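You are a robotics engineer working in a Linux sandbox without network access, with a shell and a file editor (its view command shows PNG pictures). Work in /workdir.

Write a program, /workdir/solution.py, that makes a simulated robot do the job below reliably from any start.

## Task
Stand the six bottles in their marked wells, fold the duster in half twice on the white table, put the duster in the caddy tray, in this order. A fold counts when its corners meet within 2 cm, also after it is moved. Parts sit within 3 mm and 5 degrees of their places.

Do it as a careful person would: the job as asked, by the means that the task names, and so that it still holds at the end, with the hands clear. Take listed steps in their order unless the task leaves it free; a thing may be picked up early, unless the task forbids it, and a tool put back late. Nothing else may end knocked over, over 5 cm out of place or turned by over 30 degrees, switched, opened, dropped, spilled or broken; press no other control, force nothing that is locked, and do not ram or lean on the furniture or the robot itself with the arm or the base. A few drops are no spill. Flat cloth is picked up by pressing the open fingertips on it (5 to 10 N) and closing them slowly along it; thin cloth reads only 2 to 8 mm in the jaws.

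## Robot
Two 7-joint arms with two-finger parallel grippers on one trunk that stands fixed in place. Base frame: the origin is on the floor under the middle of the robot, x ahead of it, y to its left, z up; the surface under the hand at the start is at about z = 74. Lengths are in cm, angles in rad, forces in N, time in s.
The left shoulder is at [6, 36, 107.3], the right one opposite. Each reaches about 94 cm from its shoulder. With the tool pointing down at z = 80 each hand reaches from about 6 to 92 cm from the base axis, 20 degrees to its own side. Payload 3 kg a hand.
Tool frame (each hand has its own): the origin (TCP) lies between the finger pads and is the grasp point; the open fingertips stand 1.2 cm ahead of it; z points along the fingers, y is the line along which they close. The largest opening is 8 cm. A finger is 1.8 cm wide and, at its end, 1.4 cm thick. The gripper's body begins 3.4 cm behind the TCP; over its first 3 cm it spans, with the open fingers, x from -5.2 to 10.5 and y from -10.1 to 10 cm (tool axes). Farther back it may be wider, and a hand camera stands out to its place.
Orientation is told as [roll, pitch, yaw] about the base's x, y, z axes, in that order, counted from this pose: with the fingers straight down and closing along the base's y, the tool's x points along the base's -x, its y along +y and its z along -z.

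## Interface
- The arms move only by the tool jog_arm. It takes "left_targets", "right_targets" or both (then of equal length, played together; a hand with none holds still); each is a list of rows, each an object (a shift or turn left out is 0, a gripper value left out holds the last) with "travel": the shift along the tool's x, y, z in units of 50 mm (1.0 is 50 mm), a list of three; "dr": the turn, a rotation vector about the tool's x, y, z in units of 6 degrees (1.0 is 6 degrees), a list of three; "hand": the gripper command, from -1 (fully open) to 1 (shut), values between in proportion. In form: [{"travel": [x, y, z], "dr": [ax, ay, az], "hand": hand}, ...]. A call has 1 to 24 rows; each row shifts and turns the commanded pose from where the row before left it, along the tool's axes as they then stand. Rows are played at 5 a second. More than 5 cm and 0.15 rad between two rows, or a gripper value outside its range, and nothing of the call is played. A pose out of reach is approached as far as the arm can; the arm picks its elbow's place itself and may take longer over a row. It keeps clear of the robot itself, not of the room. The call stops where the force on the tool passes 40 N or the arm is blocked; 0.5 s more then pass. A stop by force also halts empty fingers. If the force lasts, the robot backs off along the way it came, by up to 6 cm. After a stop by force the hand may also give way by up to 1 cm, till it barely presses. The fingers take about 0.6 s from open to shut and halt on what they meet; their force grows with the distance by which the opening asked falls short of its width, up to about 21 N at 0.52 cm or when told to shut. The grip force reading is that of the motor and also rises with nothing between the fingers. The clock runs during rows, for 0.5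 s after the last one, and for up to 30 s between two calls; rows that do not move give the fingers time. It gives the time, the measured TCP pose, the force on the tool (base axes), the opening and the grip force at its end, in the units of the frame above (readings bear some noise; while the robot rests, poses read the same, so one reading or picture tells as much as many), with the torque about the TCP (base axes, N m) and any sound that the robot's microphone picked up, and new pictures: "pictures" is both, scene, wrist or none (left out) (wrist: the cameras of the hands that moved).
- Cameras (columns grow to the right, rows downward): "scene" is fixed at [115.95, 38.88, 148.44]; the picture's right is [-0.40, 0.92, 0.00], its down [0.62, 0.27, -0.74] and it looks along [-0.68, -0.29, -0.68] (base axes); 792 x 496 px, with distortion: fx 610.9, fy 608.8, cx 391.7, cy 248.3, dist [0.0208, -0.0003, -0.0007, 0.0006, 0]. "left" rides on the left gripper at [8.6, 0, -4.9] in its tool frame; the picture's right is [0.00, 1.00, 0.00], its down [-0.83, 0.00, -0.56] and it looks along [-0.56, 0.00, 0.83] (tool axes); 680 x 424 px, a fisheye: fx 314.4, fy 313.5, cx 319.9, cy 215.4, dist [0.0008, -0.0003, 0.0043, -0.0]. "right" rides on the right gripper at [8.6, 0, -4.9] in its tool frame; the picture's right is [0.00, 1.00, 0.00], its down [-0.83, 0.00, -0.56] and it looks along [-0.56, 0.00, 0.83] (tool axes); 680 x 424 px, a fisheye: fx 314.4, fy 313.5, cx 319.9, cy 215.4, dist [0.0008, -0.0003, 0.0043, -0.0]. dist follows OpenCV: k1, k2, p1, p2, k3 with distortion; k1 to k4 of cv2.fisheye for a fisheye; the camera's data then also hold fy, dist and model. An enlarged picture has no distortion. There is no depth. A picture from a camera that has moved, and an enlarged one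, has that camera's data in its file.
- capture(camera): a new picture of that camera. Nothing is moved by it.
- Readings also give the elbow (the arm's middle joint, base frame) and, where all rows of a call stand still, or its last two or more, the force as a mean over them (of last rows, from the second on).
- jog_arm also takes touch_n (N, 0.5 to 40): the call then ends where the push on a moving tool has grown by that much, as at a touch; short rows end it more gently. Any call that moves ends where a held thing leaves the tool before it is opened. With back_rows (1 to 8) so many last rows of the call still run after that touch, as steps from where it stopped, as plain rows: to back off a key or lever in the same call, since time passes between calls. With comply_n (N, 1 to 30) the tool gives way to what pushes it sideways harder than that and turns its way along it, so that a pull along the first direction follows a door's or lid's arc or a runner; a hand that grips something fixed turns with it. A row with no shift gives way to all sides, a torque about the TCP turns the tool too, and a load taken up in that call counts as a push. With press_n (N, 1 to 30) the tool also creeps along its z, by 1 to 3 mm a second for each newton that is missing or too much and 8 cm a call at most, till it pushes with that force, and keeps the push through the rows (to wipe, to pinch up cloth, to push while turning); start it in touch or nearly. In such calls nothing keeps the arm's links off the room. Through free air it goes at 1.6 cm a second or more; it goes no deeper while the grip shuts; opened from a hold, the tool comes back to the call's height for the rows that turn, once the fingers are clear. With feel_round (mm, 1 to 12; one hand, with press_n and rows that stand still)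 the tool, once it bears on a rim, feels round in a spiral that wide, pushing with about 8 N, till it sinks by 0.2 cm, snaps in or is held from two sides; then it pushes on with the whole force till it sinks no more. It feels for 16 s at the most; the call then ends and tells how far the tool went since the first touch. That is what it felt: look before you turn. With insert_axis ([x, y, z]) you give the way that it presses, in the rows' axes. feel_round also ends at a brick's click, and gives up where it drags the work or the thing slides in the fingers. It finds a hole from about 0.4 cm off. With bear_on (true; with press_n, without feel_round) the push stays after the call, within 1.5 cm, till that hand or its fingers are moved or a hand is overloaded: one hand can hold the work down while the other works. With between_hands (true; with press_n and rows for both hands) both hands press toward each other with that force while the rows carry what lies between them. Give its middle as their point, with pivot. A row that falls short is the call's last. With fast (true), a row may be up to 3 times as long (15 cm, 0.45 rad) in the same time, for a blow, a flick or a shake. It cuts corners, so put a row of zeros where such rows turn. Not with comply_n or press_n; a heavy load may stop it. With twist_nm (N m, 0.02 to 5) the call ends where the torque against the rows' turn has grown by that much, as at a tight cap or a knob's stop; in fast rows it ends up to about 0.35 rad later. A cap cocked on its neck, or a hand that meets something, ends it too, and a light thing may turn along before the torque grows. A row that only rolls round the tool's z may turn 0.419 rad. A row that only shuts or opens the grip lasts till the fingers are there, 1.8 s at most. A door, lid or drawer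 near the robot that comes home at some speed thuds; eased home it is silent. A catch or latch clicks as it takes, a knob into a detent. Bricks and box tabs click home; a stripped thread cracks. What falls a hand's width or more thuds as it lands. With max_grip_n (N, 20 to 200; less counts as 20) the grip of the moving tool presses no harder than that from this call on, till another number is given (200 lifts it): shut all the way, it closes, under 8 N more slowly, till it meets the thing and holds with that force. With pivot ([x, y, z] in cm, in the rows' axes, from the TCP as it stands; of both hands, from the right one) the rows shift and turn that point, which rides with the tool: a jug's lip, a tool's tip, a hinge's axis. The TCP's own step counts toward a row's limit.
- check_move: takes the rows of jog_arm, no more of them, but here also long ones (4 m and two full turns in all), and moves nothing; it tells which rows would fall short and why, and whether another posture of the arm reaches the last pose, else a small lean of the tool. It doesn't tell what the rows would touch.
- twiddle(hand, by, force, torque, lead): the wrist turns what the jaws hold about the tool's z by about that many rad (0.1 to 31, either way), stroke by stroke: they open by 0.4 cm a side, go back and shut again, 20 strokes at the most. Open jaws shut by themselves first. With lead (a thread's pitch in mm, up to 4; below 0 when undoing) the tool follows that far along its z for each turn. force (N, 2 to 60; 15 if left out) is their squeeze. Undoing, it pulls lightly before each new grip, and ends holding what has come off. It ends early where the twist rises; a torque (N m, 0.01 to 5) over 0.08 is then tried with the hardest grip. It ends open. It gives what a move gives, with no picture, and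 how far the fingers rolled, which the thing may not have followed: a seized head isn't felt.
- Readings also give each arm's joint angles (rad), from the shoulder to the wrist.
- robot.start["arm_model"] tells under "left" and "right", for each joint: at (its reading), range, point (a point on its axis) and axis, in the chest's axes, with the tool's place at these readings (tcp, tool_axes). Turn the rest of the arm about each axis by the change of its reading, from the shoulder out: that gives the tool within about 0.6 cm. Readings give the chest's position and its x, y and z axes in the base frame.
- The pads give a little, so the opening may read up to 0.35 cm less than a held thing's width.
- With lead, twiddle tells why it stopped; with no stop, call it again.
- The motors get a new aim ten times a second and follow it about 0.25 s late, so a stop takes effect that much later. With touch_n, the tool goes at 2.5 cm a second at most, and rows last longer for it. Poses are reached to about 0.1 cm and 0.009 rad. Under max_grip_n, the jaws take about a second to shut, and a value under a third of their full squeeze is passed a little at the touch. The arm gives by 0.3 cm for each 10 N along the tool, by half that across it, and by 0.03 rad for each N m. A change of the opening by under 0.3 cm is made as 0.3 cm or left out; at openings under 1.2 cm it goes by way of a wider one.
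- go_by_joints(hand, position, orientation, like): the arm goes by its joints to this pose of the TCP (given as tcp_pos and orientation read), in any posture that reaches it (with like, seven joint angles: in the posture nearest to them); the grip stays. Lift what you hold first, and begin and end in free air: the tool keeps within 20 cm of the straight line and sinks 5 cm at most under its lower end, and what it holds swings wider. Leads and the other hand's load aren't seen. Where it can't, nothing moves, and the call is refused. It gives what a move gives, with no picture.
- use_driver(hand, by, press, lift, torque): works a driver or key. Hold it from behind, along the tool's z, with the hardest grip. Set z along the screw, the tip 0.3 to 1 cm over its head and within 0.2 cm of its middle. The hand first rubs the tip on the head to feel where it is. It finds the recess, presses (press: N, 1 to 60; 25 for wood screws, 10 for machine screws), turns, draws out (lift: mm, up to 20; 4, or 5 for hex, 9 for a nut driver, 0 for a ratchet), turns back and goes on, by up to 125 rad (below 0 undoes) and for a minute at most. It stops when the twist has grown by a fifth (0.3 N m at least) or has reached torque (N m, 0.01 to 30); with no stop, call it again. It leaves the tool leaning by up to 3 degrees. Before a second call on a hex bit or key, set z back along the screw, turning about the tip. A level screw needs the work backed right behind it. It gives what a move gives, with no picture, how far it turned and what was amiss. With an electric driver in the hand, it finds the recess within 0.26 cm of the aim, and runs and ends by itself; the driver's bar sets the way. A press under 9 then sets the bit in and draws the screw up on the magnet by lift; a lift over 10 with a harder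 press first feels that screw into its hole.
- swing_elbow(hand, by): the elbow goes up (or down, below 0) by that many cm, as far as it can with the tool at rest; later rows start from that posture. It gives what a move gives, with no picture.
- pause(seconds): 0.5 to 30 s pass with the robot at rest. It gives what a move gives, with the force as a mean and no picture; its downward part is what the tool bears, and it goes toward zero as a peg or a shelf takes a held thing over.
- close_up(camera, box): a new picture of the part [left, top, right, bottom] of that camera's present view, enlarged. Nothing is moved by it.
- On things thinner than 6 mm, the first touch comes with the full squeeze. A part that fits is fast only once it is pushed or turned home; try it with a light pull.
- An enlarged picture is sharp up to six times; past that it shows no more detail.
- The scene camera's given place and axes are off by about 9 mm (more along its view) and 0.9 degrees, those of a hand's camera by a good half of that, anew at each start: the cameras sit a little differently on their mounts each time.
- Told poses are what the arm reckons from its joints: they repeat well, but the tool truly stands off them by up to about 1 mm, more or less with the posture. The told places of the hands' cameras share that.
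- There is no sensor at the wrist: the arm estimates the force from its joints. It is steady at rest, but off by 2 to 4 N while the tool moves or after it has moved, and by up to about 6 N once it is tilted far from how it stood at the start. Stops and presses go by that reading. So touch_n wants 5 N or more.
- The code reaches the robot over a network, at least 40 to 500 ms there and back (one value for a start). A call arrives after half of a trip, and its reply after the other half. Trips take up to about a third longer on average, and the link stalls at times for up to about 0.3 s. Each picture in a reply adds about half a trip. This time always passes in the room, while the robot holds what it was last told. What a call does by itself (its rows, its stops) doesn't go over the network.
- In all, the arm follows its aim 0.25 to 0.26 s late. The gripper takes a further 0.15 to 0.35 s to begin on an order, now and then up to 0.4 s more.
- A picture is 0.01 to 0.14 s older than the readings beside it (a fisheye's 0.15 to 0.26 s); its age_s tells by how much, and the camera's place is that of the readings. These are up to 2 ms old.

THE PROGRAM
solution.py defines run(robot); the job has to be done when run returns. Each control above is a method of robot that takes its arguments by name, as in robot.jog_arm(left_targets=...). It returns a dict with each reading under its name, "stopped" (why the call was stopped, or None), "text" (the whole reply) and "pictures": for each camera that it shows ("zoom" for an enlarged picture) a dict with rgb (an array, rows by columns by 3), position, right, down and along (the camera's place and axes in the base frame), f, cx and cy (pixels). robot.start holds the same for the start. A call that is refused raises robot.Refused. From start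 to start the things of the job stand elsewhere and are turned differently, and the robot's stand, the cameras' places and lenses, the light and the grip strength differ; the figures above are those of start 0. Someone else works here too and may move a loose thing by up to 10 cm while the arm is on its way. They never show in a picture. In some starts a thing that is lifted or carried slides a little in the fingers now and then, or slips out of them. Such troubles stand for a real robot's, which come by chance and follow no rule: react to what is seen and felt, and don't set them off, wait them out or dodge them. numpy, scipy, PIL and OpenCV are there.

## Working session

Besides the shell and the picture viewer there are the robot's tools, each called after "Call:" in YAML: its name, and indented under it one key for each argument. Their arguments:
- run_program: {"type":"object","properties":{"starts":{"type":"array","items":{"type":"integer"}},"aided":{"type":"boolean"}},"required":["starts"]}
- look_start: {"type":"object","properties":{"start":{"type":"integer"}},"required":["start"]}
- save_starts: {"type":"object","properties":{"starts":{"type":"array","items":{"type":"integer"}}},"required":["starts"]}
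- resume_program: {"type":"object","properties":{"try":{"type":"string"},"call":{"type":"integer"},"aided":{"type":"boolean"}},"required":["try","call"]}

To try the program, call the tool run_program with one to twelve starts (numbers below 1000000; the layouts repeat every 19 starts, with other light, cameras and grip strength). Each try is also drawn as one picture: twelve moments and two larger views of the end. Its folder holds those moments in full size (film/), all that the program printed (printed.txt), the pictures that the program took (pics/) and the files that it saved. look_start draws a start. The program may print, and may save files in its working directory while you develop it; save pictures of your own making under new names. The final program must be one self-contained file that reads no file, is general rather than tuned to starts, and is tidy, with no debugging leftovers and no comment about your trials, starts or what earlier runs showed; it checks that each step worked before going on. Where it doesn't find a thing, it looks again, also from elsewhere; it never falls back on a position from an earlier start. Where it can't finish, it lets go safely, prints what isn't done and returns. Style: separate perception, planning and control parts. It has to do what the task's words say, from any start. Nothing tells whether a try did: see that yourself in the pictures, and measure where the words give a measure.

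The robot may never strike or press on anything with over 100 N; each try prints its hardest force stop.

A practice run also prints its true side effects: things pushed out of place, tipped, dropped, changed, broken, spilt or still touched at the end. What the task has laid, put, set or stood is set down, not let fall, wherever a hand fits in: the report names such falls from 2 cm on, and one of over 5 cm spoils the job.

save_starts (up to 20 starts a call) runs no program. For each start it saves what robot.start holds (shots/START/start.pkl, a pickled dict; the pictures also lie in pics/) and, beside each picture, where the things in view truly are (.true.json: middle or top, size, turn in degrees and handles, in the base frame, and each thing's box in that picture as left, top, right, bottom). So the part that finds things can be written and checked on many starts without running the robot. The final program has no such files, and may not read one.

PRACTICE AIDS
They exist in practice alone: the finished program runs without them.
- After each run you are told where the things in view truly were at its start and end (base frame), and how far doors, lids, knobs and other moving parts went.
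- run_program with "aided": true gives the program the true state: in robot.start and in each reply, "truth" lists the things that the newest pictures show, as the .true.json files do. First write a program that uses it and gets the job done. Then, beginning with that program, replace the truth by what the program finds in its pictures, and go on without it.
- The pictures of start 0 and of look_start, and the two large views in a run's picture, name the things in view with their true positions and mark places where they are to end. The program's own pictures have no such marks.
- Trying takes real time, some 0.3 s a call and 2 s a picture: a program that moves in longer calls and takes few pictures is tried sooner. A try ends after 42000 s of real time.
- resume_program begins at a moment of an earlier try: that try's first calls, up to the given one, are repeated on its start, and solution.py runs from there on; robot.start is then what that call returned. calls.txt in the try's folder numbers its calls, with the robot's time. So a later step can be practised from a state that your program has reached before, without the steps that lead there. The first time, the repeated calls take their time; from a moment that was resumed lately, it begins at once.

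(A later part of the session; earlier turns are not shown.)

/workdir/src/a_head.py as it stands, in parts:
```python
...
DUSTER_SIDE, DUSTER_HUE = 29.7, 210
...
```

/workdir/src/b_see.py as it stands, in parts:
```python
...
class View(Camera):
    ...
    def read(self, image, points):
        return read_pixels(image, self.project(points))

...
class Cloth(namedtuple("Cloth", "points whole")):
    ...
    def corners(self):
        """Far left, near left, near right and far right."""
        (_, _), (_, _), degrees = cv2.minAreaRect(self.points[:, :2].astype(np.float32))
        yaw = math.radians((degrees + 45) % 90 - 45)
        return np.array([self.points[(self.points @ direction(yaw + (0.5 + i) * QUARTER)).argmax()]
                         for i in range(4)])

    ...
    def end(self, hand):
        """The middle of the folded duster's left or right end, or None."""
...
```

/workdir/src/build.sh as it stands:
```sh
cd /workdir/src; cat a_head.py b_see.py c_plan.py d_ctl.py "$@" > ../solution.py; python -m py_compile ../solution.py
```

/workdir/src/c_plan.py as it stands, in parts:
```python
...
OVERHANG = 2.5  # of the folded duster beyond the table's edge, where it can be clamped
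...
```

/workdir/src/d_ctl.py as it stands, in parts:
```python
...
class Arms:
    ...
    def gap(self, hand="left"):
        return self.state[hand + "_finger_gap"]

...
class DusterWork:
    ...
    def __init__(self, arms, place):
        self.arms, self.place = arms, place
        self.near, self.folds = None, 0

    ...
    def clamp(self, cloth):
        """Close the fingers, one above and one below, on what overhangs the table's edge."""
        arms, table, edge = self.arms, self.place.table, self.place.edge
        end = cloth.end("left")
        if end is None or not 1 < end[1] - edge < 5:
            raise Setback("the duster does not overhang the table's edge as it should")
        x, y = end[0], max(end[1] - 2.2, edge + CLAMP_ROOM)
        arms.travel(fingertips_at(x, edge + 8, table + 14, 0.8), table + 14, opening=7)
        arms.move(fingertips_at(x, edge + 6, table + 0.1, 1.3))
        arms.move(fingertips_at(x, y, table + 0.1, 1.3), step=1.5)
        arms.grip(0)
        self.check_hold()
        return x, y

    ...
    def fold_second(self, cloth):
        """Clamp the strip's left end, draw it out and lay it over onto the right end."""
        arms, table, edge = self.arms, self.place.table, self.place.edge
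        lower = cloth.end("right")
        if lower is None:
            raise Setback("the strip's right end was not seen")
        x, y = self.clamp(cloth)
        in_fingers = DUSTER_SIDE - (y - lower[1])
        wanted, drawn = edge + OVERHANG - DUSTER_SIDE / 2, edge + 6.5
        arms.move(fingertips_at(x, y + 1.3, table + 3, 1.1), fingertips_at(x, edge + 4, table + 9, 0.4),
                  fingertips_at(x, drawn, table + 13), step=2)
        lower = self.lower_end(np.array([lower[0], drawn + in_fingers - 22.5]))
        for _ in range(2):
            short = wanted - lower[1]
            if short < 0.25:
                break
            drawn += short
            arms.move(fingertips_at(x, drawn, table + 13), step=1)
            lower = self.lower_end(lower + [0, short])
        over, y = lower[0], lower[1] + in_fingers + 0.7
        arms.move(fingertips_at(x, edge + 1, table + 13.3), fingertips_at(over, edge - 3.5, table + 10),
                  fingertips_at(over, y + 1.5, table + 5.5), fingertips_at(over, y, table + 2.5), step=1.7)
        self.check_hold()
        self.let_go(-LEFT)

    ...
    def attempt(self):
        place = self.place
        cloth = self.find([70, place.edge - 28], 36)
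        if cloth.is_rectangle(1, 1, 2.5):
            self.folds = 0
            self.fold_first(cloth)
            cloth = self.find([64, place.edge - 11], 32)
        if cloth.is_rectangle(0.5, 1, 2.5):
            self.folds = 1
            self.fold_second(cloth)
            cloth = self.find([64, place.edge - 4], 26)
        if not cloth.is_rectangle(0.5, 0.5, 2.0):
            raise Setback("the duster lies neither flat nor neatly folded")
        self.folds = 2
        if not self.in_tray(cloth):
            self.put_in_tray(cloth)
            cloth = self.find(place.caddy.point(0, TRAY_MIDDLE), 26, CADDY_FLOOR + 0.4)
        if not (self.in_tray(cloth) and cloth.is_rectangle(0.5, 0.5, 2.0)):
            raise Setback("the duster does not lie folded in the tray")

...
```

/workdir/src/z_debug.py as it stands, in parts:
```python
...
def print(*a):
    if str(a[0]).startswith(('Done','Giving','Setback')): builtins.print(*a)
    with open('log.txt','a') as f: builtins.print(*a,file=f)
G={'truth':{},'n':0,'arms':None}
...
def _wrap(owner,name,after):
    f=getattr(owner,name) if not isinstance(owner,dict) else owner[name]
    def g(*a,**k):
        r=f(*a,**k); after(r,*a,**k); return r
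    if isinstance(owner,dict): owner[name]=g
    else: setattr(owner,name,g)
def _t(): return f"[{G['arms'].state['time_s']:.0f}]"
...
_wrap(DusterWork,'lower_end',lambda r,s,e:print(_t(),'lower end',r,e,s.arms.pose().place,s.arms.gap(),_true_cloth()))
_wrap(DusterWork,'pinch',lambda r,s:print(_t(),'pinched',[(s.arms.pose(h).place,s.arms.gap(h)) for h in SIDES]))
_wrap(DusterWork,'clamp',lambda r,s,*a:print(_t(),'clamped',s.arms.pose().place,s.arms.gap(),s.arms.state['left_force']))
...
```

```bash
cd /workdir/src; cat > ed.py <<'E'
def sub(f,a,b,n=1):
    s=open('/workdir/src/'+f).read(); assert s.count(a)>=1,(f,a); open('/workdir/src/'+f,'w').write(s.replace(a,b,n))
def between(f,a,b,new):
    s=open('/workdir/src/'+f).read(); i=s.index(a); j=s.index(b,i) if b else len(s); open('/workdir/src/'+f,'w').write(s[:i]+new+s[j:])
A,B,C,D,Z='a_head.py','b_see.py','c_plan.py','d_ctl.py','z_debug.py'
E
python - <<'E'
from ed import *
sub(D,'self.near, self.folds = None, 0','self.folds = 0')
sub(D,'not 1 < end[1] - edge < 5','not 0.3 < end[1] - edge < 5')
sub(D,'wanted, drawn = edge + OVERHANG - DUSTER_SIDE / 2, edge + 6.5','wanted, drawn = edge + OVERHANG + 0.45 - DUSTER_SIDE / 2, edge + 7.3')
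sub(D,'in_fingers + 0.7','in_fingers + 0.3')
sub(Z,"_wrap(DusterWork,'pinch'","""def _fd(r,view,z,**k):
    if view.place[2]<90 and r is not None and G['arms'].gap()>3: print(_t(),'low look',r.corners()[:,:2].round(1).tolist())
_wrap(globals(),'find_duster',_fd)
_wrap(DusterWork,'pinch'""")
E
sh build.sh z_debug.py; python -m pyflakes ../solution.py 2>&1 | head
```

```text
python3.13: No module named pyflakes
```

Call:
run_program:
  starts: [1900,2034,3804,5706,7610,9513,11414,13315,15217,19003,38005,57011]
  aided: true

```text
start 1900: the program ran to its end; ended at 330 s after 161 calls; force stops 0; side effects: none; picture: runs/037_start1900/film.png
truly, at the start (base frame, cm): wood oil bottle middle [63.5, 20.4, 78.3], turned 177.0 degrees; door cleaner bottle middle [69.1, 19.8, 78.3], turned -100.0 degrees; navy paint bottle middle [30.7, 20.5, 77.8], turned 26.0 degrees; grey paint bottle middle [79.6, 19.3, 77.8], turned -15.0 degrees; cherry stain bottle middle [54.0, 21.7, 78.0], turned 157.0 degrees; wood glue bottle middle [48.1, 24.3, 78.3], turned 165.0 degrees; duster middle [71.2, -0.4, 74.1], its own corners [[87.3, 12.7, 74.1], [58.2, 15.8, 74.2], [54.8, -13.7, 74.1], [84.4, -16.8, 74.2]], 100% lying open; white table top [84.0, -6.0, 74.0], turned -180.0 degrees; caddy tray top [39.5, 0.9, 74.6], turned -180.0 degrees; leaflet middle [51.8, -27.9, 87.3], turned 176.0 degrees; care caddy middle [39.5, 3.3, 75.5], turned -180.0 degrees
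truly, at the end (base frame, cm): wood oil bottle middle [49.6, 13.9, 78.9], turned 177.0 degrees; door cleaner bottle middle [45.1, 13.9, 78.9], turned -100.0 degrees; navy paint bottle middle [40.8, 13.8, 78.4], turned 28.0 degrees; grey paint bottle middle [36.7, 13.8, 78.4], turned -13.0 degrees; cherry stain bottle middle [32.6, 13.8, 78.6], turned -113.0 degrees; wood glue bottle middle [28.7, 13.8, 78.9], turned 166.0 degrees; duster middle [39.2, 0.9, 75.0], its own corners [[46.7, 7.7, 75.0], [46.3, 7.7, 75.4], [45.8, 8.0, 74.7], [46.2, 7.8, 74.8]], 26% lying open; white table top [84.0, -6.0, 74.0], turned -180.0 degrees; caddy tray top [39.5, 0.9, 74.6], turned -180.0 degrees; leaflet middle [51.8, -27.9, 87.3], turned 176.0 degrees; care caddy middle [39.5, 3.3, 75.5], turned -180.0 degrees
truly, parts that move: brown mailer right inner wall turns from 90 (shut) to 0 (open) degrees: 0 at the start, 0 to 0 on the way, 0 at the end; brown mailer right wall top turns from 90 (shut) to 0 (open) degrees: 0 at the start, 0 to 0 on the way, 0 at the end; brown mailer right front ear turns from 90 (shut) to 0 (open) degrees: -0 at the start, -0 to -0 on the way, -0 at the end; brown mailer right outer wall turns from 90 (shut) to 0 (open) degrees: -0 at the start, -0 to -0 on the way, -0 at the end; brown mailer right back ear turns from 90 (shut) to 0 (open) degrees: 0 at the start, 0 to 0 on the way, 0 at the end; brown mailer right lid wing turns from 90 (shut) to 0 (open) degrees: 0 at the start, 0 to 0 on the way, 0 at the end
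Done: the bottles stand in their wells and the folded duster lies in the tray.

start 2034: the program ran to its end; ended at 372 s after 200 calls; force stops 0; side effects: none; picture: runs/037_start2034/film.png
truly, at the start (base frame, cm): wood oil bottle middle [57.6, 19.0, 78.3], turned 159.0 degrees; door cleaner bottle middle [88.3, 14.6, 78.3], turned -172.0 degrees; navy paint bottle middle [33.4, 19.9, 77.8], turned -74.0 degrees; grey paint bottle middle [76.8, 22.5, 77.8], turned 131.0 degrees; cherry stain bottle middle [63.7, 23.2, 78.0], turned 103.0 degrees; wood glue bottle middle [40.9, 20.9, 78.3], turned 151.0 degrees; duster middle [72.0, -0.7, 74.1], its own corners [[85.1, 15.4, 74.1], [56.0, 12.5, 74.2], [58.7, -17.1, 74.1], [88.3, -14.1, 74.2]], 100% lying open; white table top [84.0, -6.0, 74.0], turned -180.0 degrees; caddy tray top [39.5, 0.8, 74.6], turned -180.0 degrees; leaflet middle [51.9, -27.7, 87.3], turned -177.0 degrees; care caddy middle [39.5, 3.3, 75.5], turned -180.0 degrees
truly, at the end (base frame, cm): wood oil bottle middle [49.6, 13.7, 78.9], turned 158.0 degrees; door cleaner bottle middle [45.0, 13.8, 78.9], turned -170.0 degrees; navy paint bottle middle [34.7, 25.0, 75.5], turned -14.0 degrees; grey paint bottle middle [36.6, 13.8, 78.4], turned 131.0 degrees; cherry stain bottle middle [32.6, 13.8, 78.6], turned 103.0 degrees; wood glue bottle middle [28.8, 13.8, 78.9], turned 150.0 degrees; duster middle [72.0, -0.7, 74.1], its own corners [[85.1, 15.4, 74.1], [56.0, 12.5, 74.2], [58.7, -17.1, 74.1], [88.3, -14.1, 74.2]], 100% lying open; white table top [84.0, -6.0, 74.0], turned -180.0 degrees; caddy tray top [39.5, 0.8, 74.6], turned -180.0 degrees; leaflet middle [51.9, -27.7, 87.3], turned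 -177.0 degrees; care caddy middle [39.5, 3.3, 75.5], turned -180.0 degrees
truly, parts that move: brown mailer right inner wall turns from 90 (shut) to 0 (open) degrees: 0 at the start, 0 to 0 on the way, 0 at the end; brown mailer right wall top turns from 90 (shut) to 0 (open) degrees: 0 at the start, 0 to 0 on the way, 0 at the end; brown mailer right front ear turns from 90 (shut) to 0 (open) degrees: -0 at the start, -0 to -0 on the way, -0 at the end; brown mailer right outer wall turns from 90 (shut) to 0 (open) degrees: -0 at the start, -0 to -0 on the way, -0 at the end; brown mailer right back ear turns from 90 (shut) to 0 (open) degrees: 0 at the start, 0 to 0 on the way, 0 at the end; brown mailer right lid wing turns from 90 (shut) to 0 (open) degrees: 0 at the start, 0 to 0 on the way, 0 at the end
Setback: the hand lost what it held
Setback: no bottle that can be grasped was found
Setback: no bottle that can be grasped was found
Setback: no bottle that can be grasped was found
Setback: no bottle that can be grasped was found
Setback: no bottle that can be grasped was found
Setback: no bottle that can be grasped was found
Giving up, as no bottle that can be grasped was found. Not done: standing the navy paint bottle in its well, the first fold, the second fold, putting the duster in the tray.

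start 3804: the program ran to its end; ended at 637 s after 320 calls; force stops 0; side effects: none; picture: runs/037_start3804/film.png
truly, at the start (base frame, cm): wood oil bottle middle [55.6, 29.2, 78.3], turned 72.0 degrees; door cleaner bottle middle [72.0, 29.0, 78.3], turned -169.0 degrees; navy paint bottle middle [44.2, 25.7, 77.8], turned -12.0 degrees; grey paint bottle middle [89.2, 27.2, 77.8], turned 58.0 degrees; cherry stain bottle middle [56.8, 23.5, 78.0], turned 85.0 degrees; wood glue bottle middle [49.7, 28.7, 78.3], turned -158.0 degrees; duster middle [69.8, 4.2, 74.1], its own corners [[83.3, 20.0, 74.1], [54.1, 17.8, 74.2], [56.1, -11.8, 74.1], [85.7, -9.6, 74.2]], 100% lying open; white table top [84.0, -1.0, 74.0], turned -180.0 degrees; caddy tray top [39.5, 5.9, 74.6], turned -180.0 degrees; leaflet middle [54.6, -23.9, 87.3], turned 179.0 degrees; care caddy middle [39.5, 8.3, 75.5], turned -180.0 degrees
truly, at the end (base frame, cm): wood oil bottle middle [48.6, 19.0, 78.9], turned 86.0 degrees; door cleaner bottle middle [72.0, 29.0, 78.3], turned -169.0 degrees; navy paint bottle middle [39.8, 18.9, 78.4], turned -40.0 degrees; grey paint bottle middle [89.2, 27.2, 77.8], turned 58.0 degrees; cherry stain bottle middle [56.8, 23.5, 78.0], turned 85.0 degrees; wood glue bottle middle [63.9, 27.0, 78.3], turned -169.0 degrees; duster middle [69.8, 4.2, 74.1], its own corners [[83.3, 20.0, 74.1], [54.1, 17.8, 74.2], [56.1, -11.8, 74.1], [85.7, -9.6, 74.2]], 100% lying open; white table top [84.0, -1.0, 74.0], turned -180.0 degrees; caddy tray top [38.9, 5.8, 74.6], turned -178.0 degrees; leaflet middle [54.6, -23.9, 87.3], turned 179.0 degrees; care caddy middle [38.8, 8.3, 75.5], turned -178.0 degrees
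truly, parts that move: brown mailer right inner wall turns from 90 (shut) to 0 (open) degrees: 0 at the start, 0 to 0 on the way, 0 at the end; brown mailer right wall top turns from 90 (shut) to 0 (open) degrees: 0 at the start, 0 to 0 on the way, 0 at the end; brown mailer right front ear turns from 90 (shut) to 0 (open) degrees: -0 at the start, -0 to -0 on the way, -0 at the end; brown mailer right outer wall turns from 90 (shut) to 0 (open) degrees: -0 at the start, -0 to -0 on the way, -0 at the end
Setback: the glue bottle does not go into its well
Setback: the glue bottle does not go into its well
Setback: a pose was out of reach
Setback: a pose was out of reach
Setback: a pose was out of reach
Setback: a pose was out of reach
Setback: a pose was out of reach
Giving up, as a pose was out of reach. Not done: standing the cleaner bottle in its well, standing the grey paint bottle in its well, standing the stain bottle in its well, standing the glue bottle in its well, the first fold, the second fold, putting the duster in the tray.

start 5706: the program ran to its end; ended at 337 s after 156 calls; force stops 0; side effects: none; picture: runs/037_start5706/film.png
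truly, at the start (base frame, cm): wood oil bottle middle [34.9, 21.8, 78.3], turned -55.0 degrees; door cleaner bottle middle [84.0, 22.0, 78.3], turned -142.0 degrees; navy paint bottle middle [44.2, 21.5, 77.8], turned 180.0 degrees; grey paint bottle middle [68.6, 20.3, 77.8], turned -175.0 degrees; cherry stain bottle middle [58.1, 20.8, 78.0], turned 145.0 degrees; wood glue bottle middle [53.4, 22.5, 78.3], turned 162.0 degrees; duster middle [73.6, -0.4, 74.1], its own corners [[86.1, 16.2, 74.1], [57.1, 12.2, 74.2], [60.9, -17.2, 74.1], [90.4, -13.2, 74.2]], 100% lying open; white table top [84.0, -6.0, 74.0], turned -180.0 degrees; caddy tray top [39.5, 0.9, 74.6], turned -180.0 degrees; leaflet middle [52.3, -28.6, 87.3], turned 177.0 degrees; care caddy middle [39.5, 3.3, 75.5], turned -180.0 degrees
truly, at the end (base frame, cm): wood oil bottle middle [49.6, 13.9, 78.9], turned -56.0 degrees; door cleaner bottle middle [45.1, 13.8, 78.9], turned -143.0 degrees; navy paint bottle middle [40.8, 13.8, 78.4], turned -166.0 degrees; grey paint bottle middle [36.7, 13.9, 78.4], turned -174.0 degrees; cherry stain bottle middle [32.6, 13.8, 78.6], turned -124.0 degrees; wood glue bottle middle [28.8, 13.8, 78.9], turned -124.0 degrees; duster middle [40.0, 1.0, 75.0], its own corners [[47.1, 8.3, 75.0], [47.1, 8.0, 75.3], [46.1, 8.2, 74.7], [47.0, 7.9, 74.8]], 26% lying open; white table top [84.0, -6.0, 74.0], turned -180.0 degrees; caddy tray top [39.5, 0.9, 74.6], turned -180.0 degrees; leaflet middle [52.3, -28.6, 87.3], turned 177.0 degrees; care caddy middle [39.5, 3.3, 75.5], turned -180.0 degrees
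truly, parts that move: brown mailer right inner wall turns from 90 (shut) to 0 (open) degrees: 0 at the start, 0 to 0 on the way, 0 at the end; brown mailer right wall top turns from 90 (shut) to 0 (open) degrees: 0 at the start, 0 to 0 on the way, 0 at the end; brown mailer right front ear turns from 90 (shut) to 0 (open) degrees: -0 at the start, -0 to -0 on the way, -0 at the end; brown mailer right outer wall turns from 90 (shut) to 0 (open) degrees: -0 at the start, -0 to -0 on the way, -0 at the end; brown mailer right back ear turns from 90 (shut) to 0 (open) degrees: 0 at the start, 0 to 0 on the way, 0 at the end; brown mailer right lid wing turns from 90 (shut) to 0 (open) degrees: 0 at the start, 0 to 0 on the way, 0 at the end
Done: the bottles stand in their wells and the folded duster lies in the tray.

start 7610: the program ran to its end; ended at 335 s after 169 calls; force stops 0; side effects: none; picture: runs/037_start7610/film.png
truly, at the start (base frame, cm): wood oil bottle middle [54.4, 22.4, 78.3], turned -165.0 degrees; door cleaner bottle middle [72.7, 24.2, 78.3], turned -46.0 degrees; navy paint bottle middle [42.8, 24.2, 77.8], turned -32.0 degrees; grey paint bottle middle [88.8, 24.2, 77.8], turned 18.0 degrees; cherry stain bottle middle [63.9, 19.5, 78.0], turned 109.0 degrees; wood glue bottle middle [49.0, 23.1, 78.3], turned 174.0 degrees; duster middle [72.7, 0.3, 74.1], its own corners [[85.9, 16.3, 74.1], [56.7, 13.5, 74.2], [59.3, -16.1, 74.1], [88.9, -13.1, 74.2]], 100% lying open; white table top [84.0, -6.0, 74.0], turned -180.0 degrees; caddy tray top [39.5, 0.8, 74.6], turned -180.0 degrees; leaflet middle [56.7, -26.2, 87.3], turned -176.0 degrees; care caddy middle [39.5, 3.3, 75.5], turned -180.0 degrees
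truly, at the end (base frame, cm): wood oil bottle middle [49.6, 13.8, 78.9], turned -165.0 degrees; door cleaner bottle middle [45.0, 13.8, 78.9], turned -47.0 degrees; navy paint bottle middle [40.7, 13.8, 78.4], turned -16.0 degrees; grey paint bottle middle [36.6, 13.8, 78.4], turned 18.0 degrees; cherry stain bottle middle [32.6, 13.8, 78.6], turned 108.0 degrees; wood glue bottle middle [28.8, 13.8, 78.9], turned 173.0 degrees; duster middle [39.2, 0.8, 75.0], its own corners [[46.7, 7.8, 75.0], [46.6, 7.4, 75.4], [45.7, 7.8, 74.7], [46.4, 7.5, 74.9]], 26% lying open; white table top [84.0, -6.0, 74.0], turned -180.0 degrees; caddy tray top [39.5, 0.8, 74.6], turned -180.0 degrees; leaflet middle [56.7, -26.2, 87.3], turned -176.0 degrees; care caddy middle [39.5, 3.3, 75.5], turned -180.0 degrees
truly, parts that move: brown mailer right inner wall turns from 90 (shut) to 0 (open) degrees: 0 at the start, 0 to 0 on the way, 0 at the end; brown mailer right wall top turns from 90 (shut) to 0 (open) degrees: 0 at the start, 0 to 0 on the way, 0 at the end; brown mailer right front ear turns from 90 (shut) to 0 (open) degrees: -0 at the start, -0 to -0 on the way, -0 at the end; brown mailer right outer wall turns from 90 (shut) to 0 (open) degrees: -0 at the start, -0 to -0 on the way, -0 at the end; brown mailer right back ear turns from 90 (shut) to 0 (open) degrees: 0 at the start, 0 to 0 on the way, 0 at the end; brown mailer front wall turns from 90 (shut) to 0 (open) degrees: 0 at the start, 0 to 0 on the way, 0 at the end; brown mailer right lid wing turns from 90 (shut) to 0 (open) degrees: 0 at the start, 0 to 0 on the way, 0 at the end
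Done: the bottles stand in their wells and the folded duster lies in the tray.

start 9513: the program ran to its end; ended at 316 s after 183 calls; force stops 0; side effects: none; picture: runs/037_start9513/film.png
truly, at the start (base frame, cm): wood oil bottle middle [58.7, 18.7, 78.3], turned 179.0 degrees; door cleaner bottle middle [92.1, 19.4, 78.3], turned 148.0 degrees; navy paint bottle middle [33.7, 21.6, 77.8], turned -68.0 degrees; grey paint bottle middle [68.8, 22.1, 77.8], turned 62.0 degrees; cherry stain bottle middle [75.9, 22.3, 78.0], turned -144.0 degrees; wood glue bottle middle [40.8, 22.3, 78.3], turned 156.0 degrees; duster middle [71.9, -1.3, 74.1], its own corners [[88.2, 11.6, 74.1], [59.1, 15.0, 74.2], [55.3, -14.4, 74.1], [84.9, -17.9, 74.2]], 100% lying open; white table top [84.0, -6.0, 74.0], turned -180.0 degrees; caddy tray top [39.5, 0.9, 74.6], turned -180.0 degrees; leaflet middle [50.7, -27.3, 87.3], turned -177.0 degrees; care caddy middle [39.5, 3.3, 75.5], turned -180.0 degrees
truly, at the end (base frame, cm): wood oil bottle middle [49.6, 13.8, 78.9], turned 178.0 degrees; door cleaner bottle middle [90.3, 13.8, 75.6], turned 163.0 degrees; navy paint bottle middle [40.7, 13.8, 78.4], turned -68.0 degrees; grey paint bottle middle [36.6, 13.8, 78.4], turned 62.0 degrees; cherry stain bottle middle [32.7, 13.8, 78.6], turned -146.0 degrees; wood glue bottle middle [28.7, 13.7, 78.9], turned -173.0 degrees; duster middle [71.9, -1.3, 74.1], its own corners [[88.2, 11.6, 74.1], [59.1, 15.0, 74.2], [55.3, -14.4, 74.1], [84.9, -17.9, 74.2]], 100% lying open; white table top [84.0, -6.0, 74.0], turned -180.0 degrees; caddy tray top [39.5, 0.9, 74.6], turned -180.0 degrees; leaflet middle [50.7, -27.3, 87.3], turned -177.0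 degrees; care caddy middle [39.5, 3.3, 75.5], turned -180.0 degrees
truly, parts that move: brown mailer right inner wall turns from 90 (shut) to 0 (open) degrees: 0 at the start, 0 to 0 on the way, 0 at the end; brown mailer right wall top turns from 90 (shut) to 0 (open) degrees: 0 at the start, 0 to 0 on the way, 0 at the end; brown mailer right front ear turns from 90 (shut) to 0 (open) degrees: -0 at the start, -0 to -0 on the way, -0 at the end; brown mailer right outer wall turns from 90 (shut) to 0 (open) degrees: -0 at the start, -0 to -0 on the way, -0 at the end; brown mailer right back ear turns from 90 (shut) to 0 (open) degrees: 0 at the start, 0 to 0 on the way, 0 at the end; brown mailer front wall turns from 90 (shut) to 0 (open) degrees: 0 at the start, 0 to 0 on the way, 0 at the end
Setback: the hand lost what it held
Setback: no bottle that can be grasped was found
Setback: no bottle that can be grasped was found
Setback: no bottle that can be grasped was found
Setback: no bottle that can be grasped was found
Setback: no bottle that can be grasped was found
Setback: no bottle that can be grasped was found
Giving up, as no bottle that can be grasped was found. Not done: standing the cleaner bottle in its well, the first fold, the second fold, putting the duster in the tray.

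start 11414: the program ran to its end; ended at 308 s after 170 calls; force stops 0; side effects: none; picture: runs/037_start11414/film.png
truly, at the start (base frame, cm): wood oil bottle middle [63.6, 22.1, 78.3], turned 143.0 degrees; door cleaner bottle middle [73.8, 19.8, 78.3], turned -166.0 degrees; navy paint bottle middle [36.5, 23.2, 77.8], turned 143.0 degrees; grey paint bottle middle [88.9, 16.3, 77.8], turned 62.0 degrees; cherry stain bottle middle [42.4, 19.6, 78.0], turned -120.0 degrees; wood glue bottle middle [56.0, 19.1, 78.3], turned -178.0 degrees; duster middle [71.7, -0.3, 74.1], its own corners [[88.5, 11.9, 74.1], [59.6, 16.6, 74.2], [54.6, -12.7, 74.1], [84.0, -17.4, 74.2]], 100% lying open; white table top [84.0, -6.0, 74.0], turned -180.0 degrees; caddy tray top [39.5, 0.9, 74.6], turned -180.0 degrees; leaflet middle [56.1, -26.9, 87.3], turned 174.0 degrees; care caddy middle [39.5, 3.3, 75.5], turned -180.0 degrees
truly, at the end (base frame, cm): wood oil bottle middle [49.6, 13.7, 78.9], turned 144.0 degrees; door cleaner bottle middle [45.1, 13.8, 78.9], turned -167.0 degrees; navy paint bottle middle [40.8, 13.9, 78.4], turned -142.0 degrees; grey paint bottle middle [36.6, 13.9, 78.4], turned 63.0 degrees; cherry stain bottle middle [32.6, 13.8, 78.6], turned -121.0 degrees; wood glue bottle middle [28.7, 13.8, 78.9], turned -177.0 degrees; duster middle [39.8, 0.6, 74.9], its own corners [[47.4, 7.2, 75.0], [46.9, 7.4, 75.4], [46.9, 7.3, 74.7], [47.4, 6.9, 74.8]], 26% lying open; white table top [84.0, -6.0, 74.0], turned -180.0 degrees; caddy tray top [39.5, 0.9, 74.6], turned -180.0 degrees; leaflet middle [56.1, -26.9, 87.3], turned 174.0 degrees; care caddy middle [39.5, 3.3, 75.5], turned -180.0 degrees
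truly, parts that move: brown mailer right inner wall turns from 90 (shut) to 0 (open) degrees: 0 at the start, 0 to 0 on the way, 0 at the end; brown mailer right wall top turns from 90 (shut) to 0 (open) degrees: 0 at the start, 0 to 0 on the way, 0 at the end; brown mailer right front ear turns from 90 (shut) to 0 (open) degrees: -0 at the start, -0 to -0 on the way, -0 at the end; brown mailer right outer wall turns from 90 (shut) to 0 (open) degrees: -0 at the start, -0 to -0 on the way, -0 at the end; brown mailer right back ear turns from 90 (shut) to 0 (open) degrees: 0 at the start, 0 to 0 on the way, 0 at the end; brown mailer right lid wing turns from 90 (shut) to 0 (open) degrees: 0 at the start, 0 to 0 on the way, 0 at the end; brown mailer front wall turns from 90 (shut) to 0 (open) degrees: 0 at the start, 0 to 0 on the way, 0 at the end
Done: the bottles stand in their wells and the folded duster lies in the tray.

start 13315: the program ran to its end; ended at 373 s after 172 calls; force stops 0; side effects: none; picture: runs/037_start13315/film.png
truly, at the start (base frame, cm): wood oil bottle middle [55.5, 15.2, 78.3], turned 144.0 degrees; door cleaner bottle middle [69.9, 11.8, 78.3], turned 178.0 degrees; navy paint bottle middle [44.4, 13.8, 77.8], turned 106.0 degrees; grey paint bottle middle [81.7, 12.7, 77.8], turned -19.0 degrees; cherry stain bottle middle [57.4, 9.0, 78.0], turned 132.0 degrees; wood glue bottle middle [48.9, 14.4, 78.3], turned -177.0 degrees; duster middle [72.5, -10.7, 74.1], its own corners [[85.7, 5.3, 74.1], [56.6, 2.6, 74.2], [59.0, -27.0, 74.1], [88.7, -24.2, 74.2]], 100% lying open; white table top [84.0, -16.0, 74.0], turned -180.0 degrees; caddy tray top [39.5, -9.1, 74.6], turned -180.0 degrees; leaflet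 middle [53.7, -37.7, 87.3], turned -176.0 degrees; care caddy middle [39.5, -6.7, 75.5], turned -180.0 degrees; paint sample block middle [95.7, -14.5, 74.9], turned -87.0 degrees
truly, at the end (base frame, cm): wood oil bottle middle [49.6, 3.8, 78.9], turned 159.0 degrees; door cleaner bottle middle [45.0, 3.9, 78.9], turned 178.0 degrees; navy paint bottle middle [40.7, 3.9, 78.4], turned 107.0 degrees; grey paint bottle middle [36.6, 3.9, 78.4], turned -18.0 degrees; cherry stain bottle middle [32.7, 3.8, 78.6], turned -123.0 degrees; wood glue bottle middle [28.8, 3.9, 78.9], turned -176.0 degrees; duster middle [66.5, -4.9, 75.5], its own corners [[71.6, 2.3, 74.3], [72.0, 1.7, 74.5], [69.5, 2.0, 74.1], [70.6, 2.0, 74.3]], 19% lying open; white table top [84.0, -16.0, 74.0], turned -180.0 degrees; caddy tray top [39.5, -9.1, 74.6], turned 180.0 degrees; leaflet middle [53.7, -37.7, 87.3], turned -176.0 degrees
truly, parts that move: brown mailer right inner wall turns from 90 (shut) to 0 (open) degrees: 0 at the start, 0 to 0 on the way, 0 at the end; brown mailer right wall top turns from 90 (shut) to 0 (open) degrees: 0 at the start, 0 to 0 on the way, 0 at the end; brown mailer right front ear turns from 90 (shut) to 0 (open) degrees: -0 at the start, -0 to -0 on the way, -0 at the end; brown mailer right outer wall turns from 90 (shut) to 0 (open) degrees: -0 at the start, -0 to -0 on the way, -0 at the end; brown mailer right back ear turns from 90 (shut) to 0 (open) degrees: 0 at the start, 0 to 0 on the way, 0 at the end; brown mailer front wall turns from 90 (shut) to 0 (open) degrees: 0 at the start, 0 to 0 on the way, 0 at the end; brown mailer right lid wing turns from 90 (shut) to 0 (open) degrees: 0 at the start, 0 to 0 on the way, 0 at the end
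Setback: a pose was out of reach
Setback: the duster lies neither flat nor neatly folded
Setback: the duster lies neither flat nor neatly folded
Setback: the duster lies neither flat nor neatly folded
Giving up, as the duster lies neither flat nor neatly folded. Not done: putting the duster in the tray.

start 15217: the program ran to its end; ended at 327 s after 156 calls; force stops 0; side effects: none; picture: runs/037_start15217/film.png
truly, at the start (base frame, cm): wood oil bottle middle [57.8, 17.3, 78.3], turned 126.0 degrees; door cleaner bottle middle [65.8, 17.4, 78.3], turned -20.0 degrees; navy paint bottle middle [41.2, 16.2, 77.8], turned 62.0 degrees; grey paint bottle middle [76.6, 19.4, 77.8], turned 154.0 degrees; cherry stain bottle middle [77.3, 14.7, 78.0], turned 15.0 degrees; wood glue bottle middle [49.1, 18.0, 78.3], turned -162.0 degrees; duster middle [75.6, -7.0, 74.1], its own corners [[89.8, 8.2, 74.1], [60.5, 7.2, 74.2], [61.2, -22.3, 74.6], [90.9, -21.4, 74.2]], 100% lying open; white table top [84.0, -11.0, 74.0], turned -180.0 degrees; caddy tray top [39.5, -4.2, 74.6], turned -180.0 degrees; leaflet middle [49.2, -32.7, 87.3], turned -177.0 degrees; care caddy middle [39.5, -1.7, 75.5], turned -180.0 degrees
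truly, at the end (base frame, cm): wood oil bottle middle [49.6, 8.8, 78.9], turned 125.0 degrees; door cleaner bottle middle [45.0, 8.9, 78.9], turned -19.0 degrees; navy paint bottle middle [40.7, 8.8, 78.4], turned 62.0 degrees; grey paint bottle middle [36.6, 8.8, 78.4], turned 147.0 degrees; cherry stain bottle middle [32.6, 8.9, 78.6], turned 46.0 degrees; wood glue bottle middle [28.7, 8.8, 78.9], turned -163.0 degrees; duster middle [40.2, -4.1, 75.0], its own corners [[47.5, 2.9, 75.0], [47.5, 2.5, 75.3], [46.5, 2.9, 74.7], [47.4, 2.8, 74.9]], 26% lying open; white table top [84.0, -11.0, 74.0], turned -180.0 degrees; caddy tray top [39.5, -4.2, 74.6], turned -180.0 degrees; leaflet middle [49.2, -32.7, 87.3], turned -177.0 degrees
truly, parts that move: brown mailer right inner wall turns from 90 (shut) to 0 (open) degrees: 0 at the start, 0 to 0 on the way, 0 at the end; brown mailer right wall top turns from 90 (shut) to 0 (open) degrees: 0 at the start, 0 to 0 on the way, 0 at the end; brown mailer right front ear turns from 90 (shut) to 0 (open) degrees: -0 at the start, -0 to -0 on the way, -0 at the end; brown mailer right outer wall turns from 90 (shut) to 0 (open) degrees: -0 at the start, -0 to -0 on the way, -0 at the end; brown mailer right back ear turns from 90 (shut) to 0 (open) degrees: 0 at the start, 0 to 0 on the way, 0 at the end; brown mailer right lid wing turns from 90 (shut) to 0 (open) degrees: 0 at the start, 0 to 0 on the way, 0 at the end
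Done: the bottles stand in their wells and the folded duster lies in the tray.

start 19003: the program ran to its end; ended at 698 s after 357 calls; force stops 0; side effects: none; picture: runs/037_start19003/film.png
truly, at the start (base frame, cm): wood oil bottle middle [54.0, 25.2, 78.3], turned -176.0 degrees; door cleaner bottle middle [70.3, 25.5, 78.3], turned -132.0 degrees; navy paint bottle middle [38.7, 28.0, 77.8], turned -74.0 degrees; grey paint bottle middle [88.1, 19.5, 77.8], turned 60.0 degrees; cherry stain bottle middle [62.3, 28.4, 78.0], turned 10.0 degrees; wood glue bottle middle [45.5, 25.9, 78.3], turned -170.0 degrees; duster middle [71.7, 4.5, 74.1], its own corners [[84.8, 20.6, 74.1], [55.6, 17.7, 74.2], [58.4, -11.9, 74.1], [88.0, -8.8, 74.2]], 100% lying open; white table top [84.0, -1.0, 74.0], turned -180.0 degrees; caddy tray top [39.5, 5.9, 74.6], turned -180.0 degrees; leaflet middle [61.6, -25.2, 87.3], turned -179.0 degrees; care caddy middle [39.5, 8.3, 75.5], turned -180.0 degrees
truly, at the end (base frame, cm): wood oil bottle middle [48.7, 19.1, 78.9], turned -175.0 degrees; door cleaner bottle middle [44.1, 19.0, 78.9], turned -131.0 degrees; navy paint bottle middle [39.9, 18.9, 78.4], turned -76.0 degrees; grey paint bottle middle [35.7, 18.7, 78.4], turned 59.0 degrees; cherry stain bottle middle [31.7, 18.6, 78.6], turned 12.0 degrees; wood glue bottle middle [49.1, 23.2, 75.1], turned -85.0 degrees; duster middle [71.7, 4.5, 74.1], its own corners [[84.8, 20.6, 74.1], [55.6, 17.7, 74.2], [58.4, -11.9, 74.1], [88.0, -8.8, 74.2]], 100% lying open; white table top [84.0, -1.0, 74.0], turned -180.0 degrees; caddy tray top [38.9, 5.9, 74.6], turned -179.0 degrees; leaflet middle [61.6, -25.2, 87.3], turned -179.0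 degrees; care caddy middle [38.8, 8.3, 75.5], turned -179.0 degrees
truly, parts that move: brown mailer right inner wall turns from 90 (shut) to 0 (open) degrees: 0 at the start, 0 to 0 on the way, 0 at the end; brown mailer right wall top turns from 90 (shut) to 0 (open) degrees: 0 at the start, 0 to 0 on the way, 0 at the end; brown mailer right front ear turns from 90 (shut) to 0 (open) degrees: -0 at the start, -0 to -0 on the way, -0 at the end; brown mailer right outer wall turns from 90 (shut) to 0 (open) degrees: -0 at the start, -0 to -0 on the way, -0 at the end; brown mailer right back ear turns from 90 (shut) to 0 (open) degrees: 0 at the start, 0 to 0 on the way, 0 at the end; brown mailer right lid wing turns from 90 (shut) to 0 (open) degrees: 0 at the start, 0 to 0 on the way, 0 at the end
Setback: the glue bottle does not go into its well
Setback: the glue bottle does not go into its well
Setback: a pose was out of reach
Setback: the glue bottle does not go into its well
Setback: the hand lost what it held
Setback: no bottle that can be grasped was found
Setback: no bottle that can be grasped was found
Giving up, as no bottle that can be grasped was found. Not done: standing the glue bottle in its well, the first fold, the second fold, putting the duster in the tray.

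start 38005: the program ran to its end; ended at 337 s after 176 calls; force stops 0; side effects: none; picture: runs/037_start38005/film.png
truly, at the start (base frame, cm): wood oil bottle middle [63.3, 29.2, 78.3], turned 92.0 degrees; door cleaner bottle middle [70.6, 32.9, 78.3], turned 158.0 degrees; navy paint bottle middle [42.2, 33.4, 77.8], turned 171.0 degrees; grey paint bottle middle [88.7, 34.3, 77.8], turned -22.0 degrees; cherry stain bottle middle [33.6, 34.9, 78.0], turned -100.0 degrees; wood glue bottle middle [48.9, 30.4, 78.3], turned 173.0 degrees; duster middle [74.5, 8.6, 74.1], its own corners [[89.1, 23.3, 74.1], [59.8, 23.3, 74.2], [59.6, -6.4, 74.1], [89.4, -6.3, 74.2]], 100% lying open; white table top [84.0, 4.0, 74.0], turned -180.0 degrees; caddy tray top [39.5, 10.8, 74.6], turned -180.0 degrees; leaflet middle [51.2, -18.7, 87.3], turned 179.0 degrees; care caddy middle [39.5, 13.3, 75.5], turned -180.0 degrees
truly, at the end (base frame, cm): wood oil bottle middle [49.6, 23.8, 78.9], turned 92.0 degrees; door cleaner bottle middle [45.0, 23.9, 78.9], turned 158.0 degrees; navy paint bottle middle [40.9, 23.8, 78.4], turned -174.0 degrees; grey paint bottle middle [36.7, 23.7, 78.4], turned -22.0 degrees; cherry stain bottle middle [32.7, 23.9, 78.6], turned -101.0 degrees; wood glue bottle middle [28.7, 23.7, 78.9], turned 171.0 degrees; duster middle [39.2, 10.8, 75.0], its own corners [[46.9, 17.7, 75.0], [46.8, 17.5, 75.3], [45.7, 17.8, 74.7], [46.3, 17.6, 74.8]], 26% lying open; white table top [84.0, 4.0, 74.0], turned -180.0 degrees; caddy tray top [39.5, 10.8, 74.6], turned -180.0 degrees; leaflet middle [51.2, -18.7, 87.3], turned 179.0 degrees; care caddy middle [39.5, 13.3, 75.5], turned -180.0 degrees
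truly, parts that move: brown mailer right inner wall turns from 90 (shut) to 0 (open) degrees: 0 at the start, 0 to 0 on the way, 0 at the end; brown mailer right wall top turns from 90 (shut) to 0 (open) degrees: 0 at the start, 0 to 0 on the way, 0 at the end; brown mailer right front ear turns from 90 (shut) to 0 (open) degrees: -0 at the start, -0 to -0 on the way, -0 at the end; brown mailer right outer wall turns from 90 (shut) to 0 (open) degrees: -0 at the start, -0 to -0 on the way, -0 at the end; brown mailer right back ear turns from 90 (shut) to 0 (open) degrees: 0 at the start, 0 to 0 on the way, 0 at the end; brown mailer front wall turns from 90 (shut) to 0 (open) degrees: 0 at the start, 0 to 0 on the way, 0 at the end; brown mailer right lid wing turns from 90 (shut) to 0 (open) degrees: 0 at the start, 0 to 0 on the way, 0 at the end
Done: the bottles stand in their wells and the folded duster lies in the tray.

start 57011: the program ran to its end; ended at 371 s after 200 calls; force stops 0; side effects: none; picture: runs/037_start57011/film.png
truly, at the start (base frame, cm): wood oil bottle middle [56.6, 15.1, 78.3], turned -170.0 degrees; door cleaner bottle middle [75.6, 9.4, 78.3], turned 102.0 degrees; navy paint bottle middle [40.8, 13.0, 77.8], turned 106.0 degrees; grey paint bottle middle [88.4, 8.9, 77.8], turned 64.0 degrees; cherry stain bottle middle [61.9, 11.5, 78.0], turned -32.0 degrees; wood glue bottle middle [49.0, 10.0, 78.3], turned 178.0 degrees; duster middle [73.0, -10.3, 74.1], its own corners [[89.1, 2.8, 74.1], [60.0, 5.9, 74.2], [56.6, -23.6, 74.1], [86.2, -26.7, 74.2]], 100% lying open; white table top [84.0, -16.0, 74.0], turned -180.0 degrees; caddy tray top [39.5, -9.1, 74.6], turned -180.0 degrees; leaflet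 middle [55.9, -39.7, 87.3], turned -179.0 degrees; care caddy middle [39.5, -6.7, 75.5], turned -180.0 degrees
truly, at the end (base frame, cm): wood oil bottle middle [49.7, 3.8, 78.9], turned -169.0 degrees; door cleaner bottle middle [45.0, 3.8, 78.9], turned 101.0 degrees; navy paint bottle middle [40.7, 3.9, 78.4], turned 106.0 degrees; grey paint bottle middle [36.6, 3.8, 78.4], turned 64.0 degrees; cherry stain bottle middle [32.6, 3.8, 78.6], turned -34.0 degrees; wood glue bottle middle [28.7, 3.8, 78.9], turned 178.0 degrees; duster middle [67.4, -3.9, 75.1], its own corners [[74.0, 1.9, 74.1], [74.9, 1.0, 74.2], [71.4, 2.8, 74.1], [72.3, 2.8, 74.3]], 19% lying open; white table top [84.0, -16.0, 74.0], turned -180.0 degrees; caddy tray top [39.5, -9.1, 74.6], turned -180.0 degrees; leaflet middle [55.9, -39.7, 87.3], turned -179.0 degrees
truly, parts that move: brown mailer right inner wall turns from 90 (shut) to 0 (open) degrees: 0 at the start, 0 to 0 on the way, 0 at the end; brown mailer right wall top turns from 90 (shut) to 0 (open) degrees: 0 at the start, 0 to 0 on the way, 0 at the end; brown mailer right front ear turns from 90 (shut) to 0 (open) degrees: -0 at the start, -0 to -0 on the way, -0 at the end; brown mailer right outer wall turns from 90 (shut) to 0 (open) degrees: -0 at the start, -0 to -0 on the way, -0 at the end; brown mailer right back ear turns from 90 (shut) to 0 (open) degrees: 0 at the start, 0 to 0 on the way, 0 at the end; brown mailer front wall turns from 90 (shut) to 0 (open) degrees: 0 at the start, 0 to 0 on the way, 0 at the end; brown mailer right lid wing turns from 90 (shut) to 0 (open) degrees: 0 at the start, 0 to 0 on the way, 0 at the end
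Setback: the hand lost what it held
Setback: a pose was out of reach
Setback: the duster lies neither flat nor neatly folded
Setback: the duster lies neither flat nor neatly folded
Setback: the duster lies neither flat nor neatly folded
Giving up, as the duster lies neither flat nor neatly folded. Not done: putting the duster in the tray.
```

```bash
cd /workdir; for s in 2034 9513 57011 19003; do echo == $s; grep -B4 -A3 -m1 "left the tool" runs/037_start$s/log.txt | cut -c1-250; done; echo; grep -c "left the tool" runs/037_start*/log.txt | tr '\n' ' '; for s in 13315 57011; do echo == $s; sed -n '/cloth/,$p' runs/037_start$s/log.txt | grep -A3 -B3 -m1 "out of reach" | cut -c1-330; done
```

```text
== 2034
    stain [63.74 23.31 82.05] err [0.04 0.11 0.  ] tilt 0
    glue [40.92 20.9  82.55] err [ 0.02 -0.   -0.05] tilt 0
[43] sight navy paint [33.39 19.94 79.1 ] yaw 0.0 z [ 0.  0. -1.] err [-0.01  0.04 -0.05] tilt 0
[50] took navy paint [-0.06  0.03 -2.46] [-0.09  0.05  5.14] 2.83 err [ 0.01  0.01 -0.05] tilt 0
[52]   stop stopped in row 4 (left hand): the held thing left the tool; the commanded pose is now the  [34.48 19.35 91.41] [-1.2, -1.4, 1.3] 0.0
[52] SETBACK ('the hand lost what it held',) [(array([34.48, 19.35, 91.41]), [0.571, -0.368, -0.049, 2.93, -0.037, 0.579, 0.555], 0.0), (array([ 48.  , -37.94, 111.99]), [0.288, -0.443, -0.297, 2.377, -0.134, 1.192, 0.066], 8.0)]
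Setback: the hand lost what it held
[56] rest left [ 50.04  34.04 106.02] [0.384, -0.323, -0.323, 2.429, -0.117, 1.026, 0.136]
== 9513
[150] held dtop [ 0.01 -0.03 -0.04] dfoot [ 0.   -0.03 -0.04] err [ 0.01  0.08 -0.04] tilt 0 2.49
[159] lowered True [-0.03  0.01 -2.39]
[166] sight cleaner [92.25 19.41 79.74] yaw -0.19 z [ 0.55 -0.1  -0.83] err [ 0.15  0.01 -0.06] tilt 0
[173] took cleaner [-1.62  0.13 -2.23] [3.53 0.12 4.65] 3.1 err [-0.03  0.14 -0.06] tilt 0
[175]   stop stopped in row 5 (left hand): the held thing left the tool; the commanded pose is now the  [88.05 19.83 92.22] [2.0, -1.0, -0.1] 0.0
[175] SETBACK ('the hand lost what it held',) [(array([88.05, 19.83, 92.22]), [0.103, 0.867, 0.11, 1.377, -0.209, 0.297, 0.147], 0.0), (array([ 48.09, -37.89, 111.95]), [0.096, -0.424, -0.126, 2.377, -0.058, 1.185, 0.002], 8.0)]
Setback: the hand lost what it held
[180] rest left [ 50.    34.06 105.89] [-0.075, -0.314, 0.112, 2.44, 0.045, 1.009, 0.007]
== 57011
[127] held dtop [ 0.    0.02 -0.04] dfoot [ 0.01  0.01 -0.04] err [ 0.01 -0.04  0.04] tilt 0 3.02
[136] lowered True [ 0.01 -0.04 -2.37]
[142] sight stain [61.95 11.43 79.66] yaw 0.0 z [ 0.  0. -1.] err [ 0.05 -0.07  0.06] tilt 0
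[148] took stain [-0.07 -0.05 -2.56] [-0.02 -0.04  5.54] 2.32 err [ 0.1  -0.1  -0.04] tilt 0
[150]   stop stopped in row 4 (left hand): the held thing left the tool; the commanded pose is now the  [61.39 11.19 91.68] [-2.1, -0.5, -0.4] 0.0
[150] SETBACK ('the hand lost what it held',) [(array([61.39, 11.19, 91.68]), [0.665, 0.375, -0.255, 1.997, 0.127, 0.782, 0.333], 0.0), (array([ 48.04, -37.98, 112.05]), [0.021, -0.422, -0.061, 2.377, -0.028, 1.187, -0.026], 8.0)]
Setback: the hand lost what it held
[155] rest left [ 50.08  33.83 106.08] [0.504, -0.34, -0.431, 2.429, -0.166, 1.026, 0.18]
== 19003
    grey paint [88.1  19.55 81.56] err [ 0.    0.05 -0.04] tilt 0
    glue [69.98 27.08 82.56] err [-0.02  0.08 -0.04] tilt 0
[570] sight glue [69.96 27.11 79.76] yaw 0.0 z [ 0.  0. -1.] err [-0.04  0.11 -0.04] tilt 0
[577] took glue [ 0.05  0.01 -2.82] [-0.01  0.04  5.78] 2.06 err [ 0.01  0.11 -0.04] tilt 0
[580]   stop stopped in row 8 (left hand): the held thing left the tool; the commanded pose is now the  [50.71 22.57 92.06] [1.0, -0.6, 0.9] 0.0
[580] SETBACK ('the hand lost what it held',) [(array([50.71, 22.57, 92.06]), [0.911, 0.009, -0.618, 2.503, -0.005, 0.628, 0.3], 0.0), (array([ 48.15, -37.91, 112.08]), [0.257, -0.435, -0.267, 2.372, -0.12, 1.196, 0.058], 8.0)]
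Setback: the hand lost what it held
[584] rest left [ 49.92  34.05 105.92] [0.75, -0.398, -0.667, 2.431, -0.278, 1.045, 0.264]

runs/037_start11414/log.txt:0 runs/037_start13315/log.txt:0 runs/037_start15217/log.txt:0 runs/037_start1900/log.txt:0 runs/037_start19003/log.txt:1 runs/037_start2034/log.txt:1 runs/037_start38005/log.txt:0 runs/037_start3804/log.txt:0 runs/037_start57011/log.txt:1 runs/037_start5706/log.txt:0 runs/037_start7610/log.txt:0 runs/037_start9513/log.txt:1 == 13315
[311] cloth [[71.4, 19.7], [56.6, 19.3], [57.6, 4.5], [71.5, 5.1]] [14.81 14.83 13.91 14.6 ] [64.1  19.73] [64.2   4.73] area 222 
      true [[71.6, 5.1, 74.4], [71.0, 5.6, 74.7], [71.2, 6.2, 74.1], [71.7, 6.3, 74.2]] top 76.2 AB 0.8 CD 0.5 AD 1.2 BC 0.9 AC 1.2 BD 1.1
[319] clamped [64.15 19.57 74.6 ] 0.43 [1.3, -4.5, 3.5]
[328] SETBACK ('a pose was out of reach',) [(array([74.24, -6.63, 92.09]), [0.689, 1.236, -0.44, 0.52, 0.417, 1.431, 1.902], 0.38), (array([ 47.96, -37.92, 111.97]), [0.595, -0.506, -0.559, 2.372, -0.278, 1.223, 0.194], 4.0)]
Setback: a pose was out of reach
[334] rest right [ 47.95 -38.04 112.  ] [0.593, -0.506, -0.56, 2.37, -0.278, 1.225, 0.192]
[339] rest left [ 50.05  34.09 105.94] [0.866, -0.429, -0.771, 2.419, -0.33, 1.066, 0.298]
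== 57011
[318] cloth [[71.1, 19.4], [56.1, 18.7], [56.5, 3.9], [70.7, 4.6]] [15.02 14.81 14.22 14.81] [63.6  19.33] [63.6   4.23] area 224 
      true [[70.8, 4.3, 74.1], [70.5, 4.9, 74.6], [70.7, 6.1, 74.1], [71.0, 6.1, 74.3]] top 75.8 AB 0.8 CD 0.4 AD 1.8 BC 1.3 AC 1.8 BD 1.3
[325] clamped [63.63 19.6  74.44] 1.1 [2.3, 1.8, 2.8]
[333] SETBACK ('a pose was out of reach',) [(array([74.21, -6.74, 92.14]), [0.684, 1.288, -0.506, 0.428, 0.482, 1.475, 1.916], 0.32), (array([ 48.12, -38.05, 111.83]), [0.569, -0.494, -0.541, 2.372, -0.262, 1.215, 0.175], 4.0)]
Setback: a pose was out of reach
[338] rest right [ 48.05 -37.99 112.02] [0.569, -0.497, -0.538, 2.368, -0.262, 1.22, 0.176]
[343] rest left [ 49.91  33.86 105.91] [0.949, -0.469, -0.841, 2.421, -0.389, 1.082, 0.353]
```

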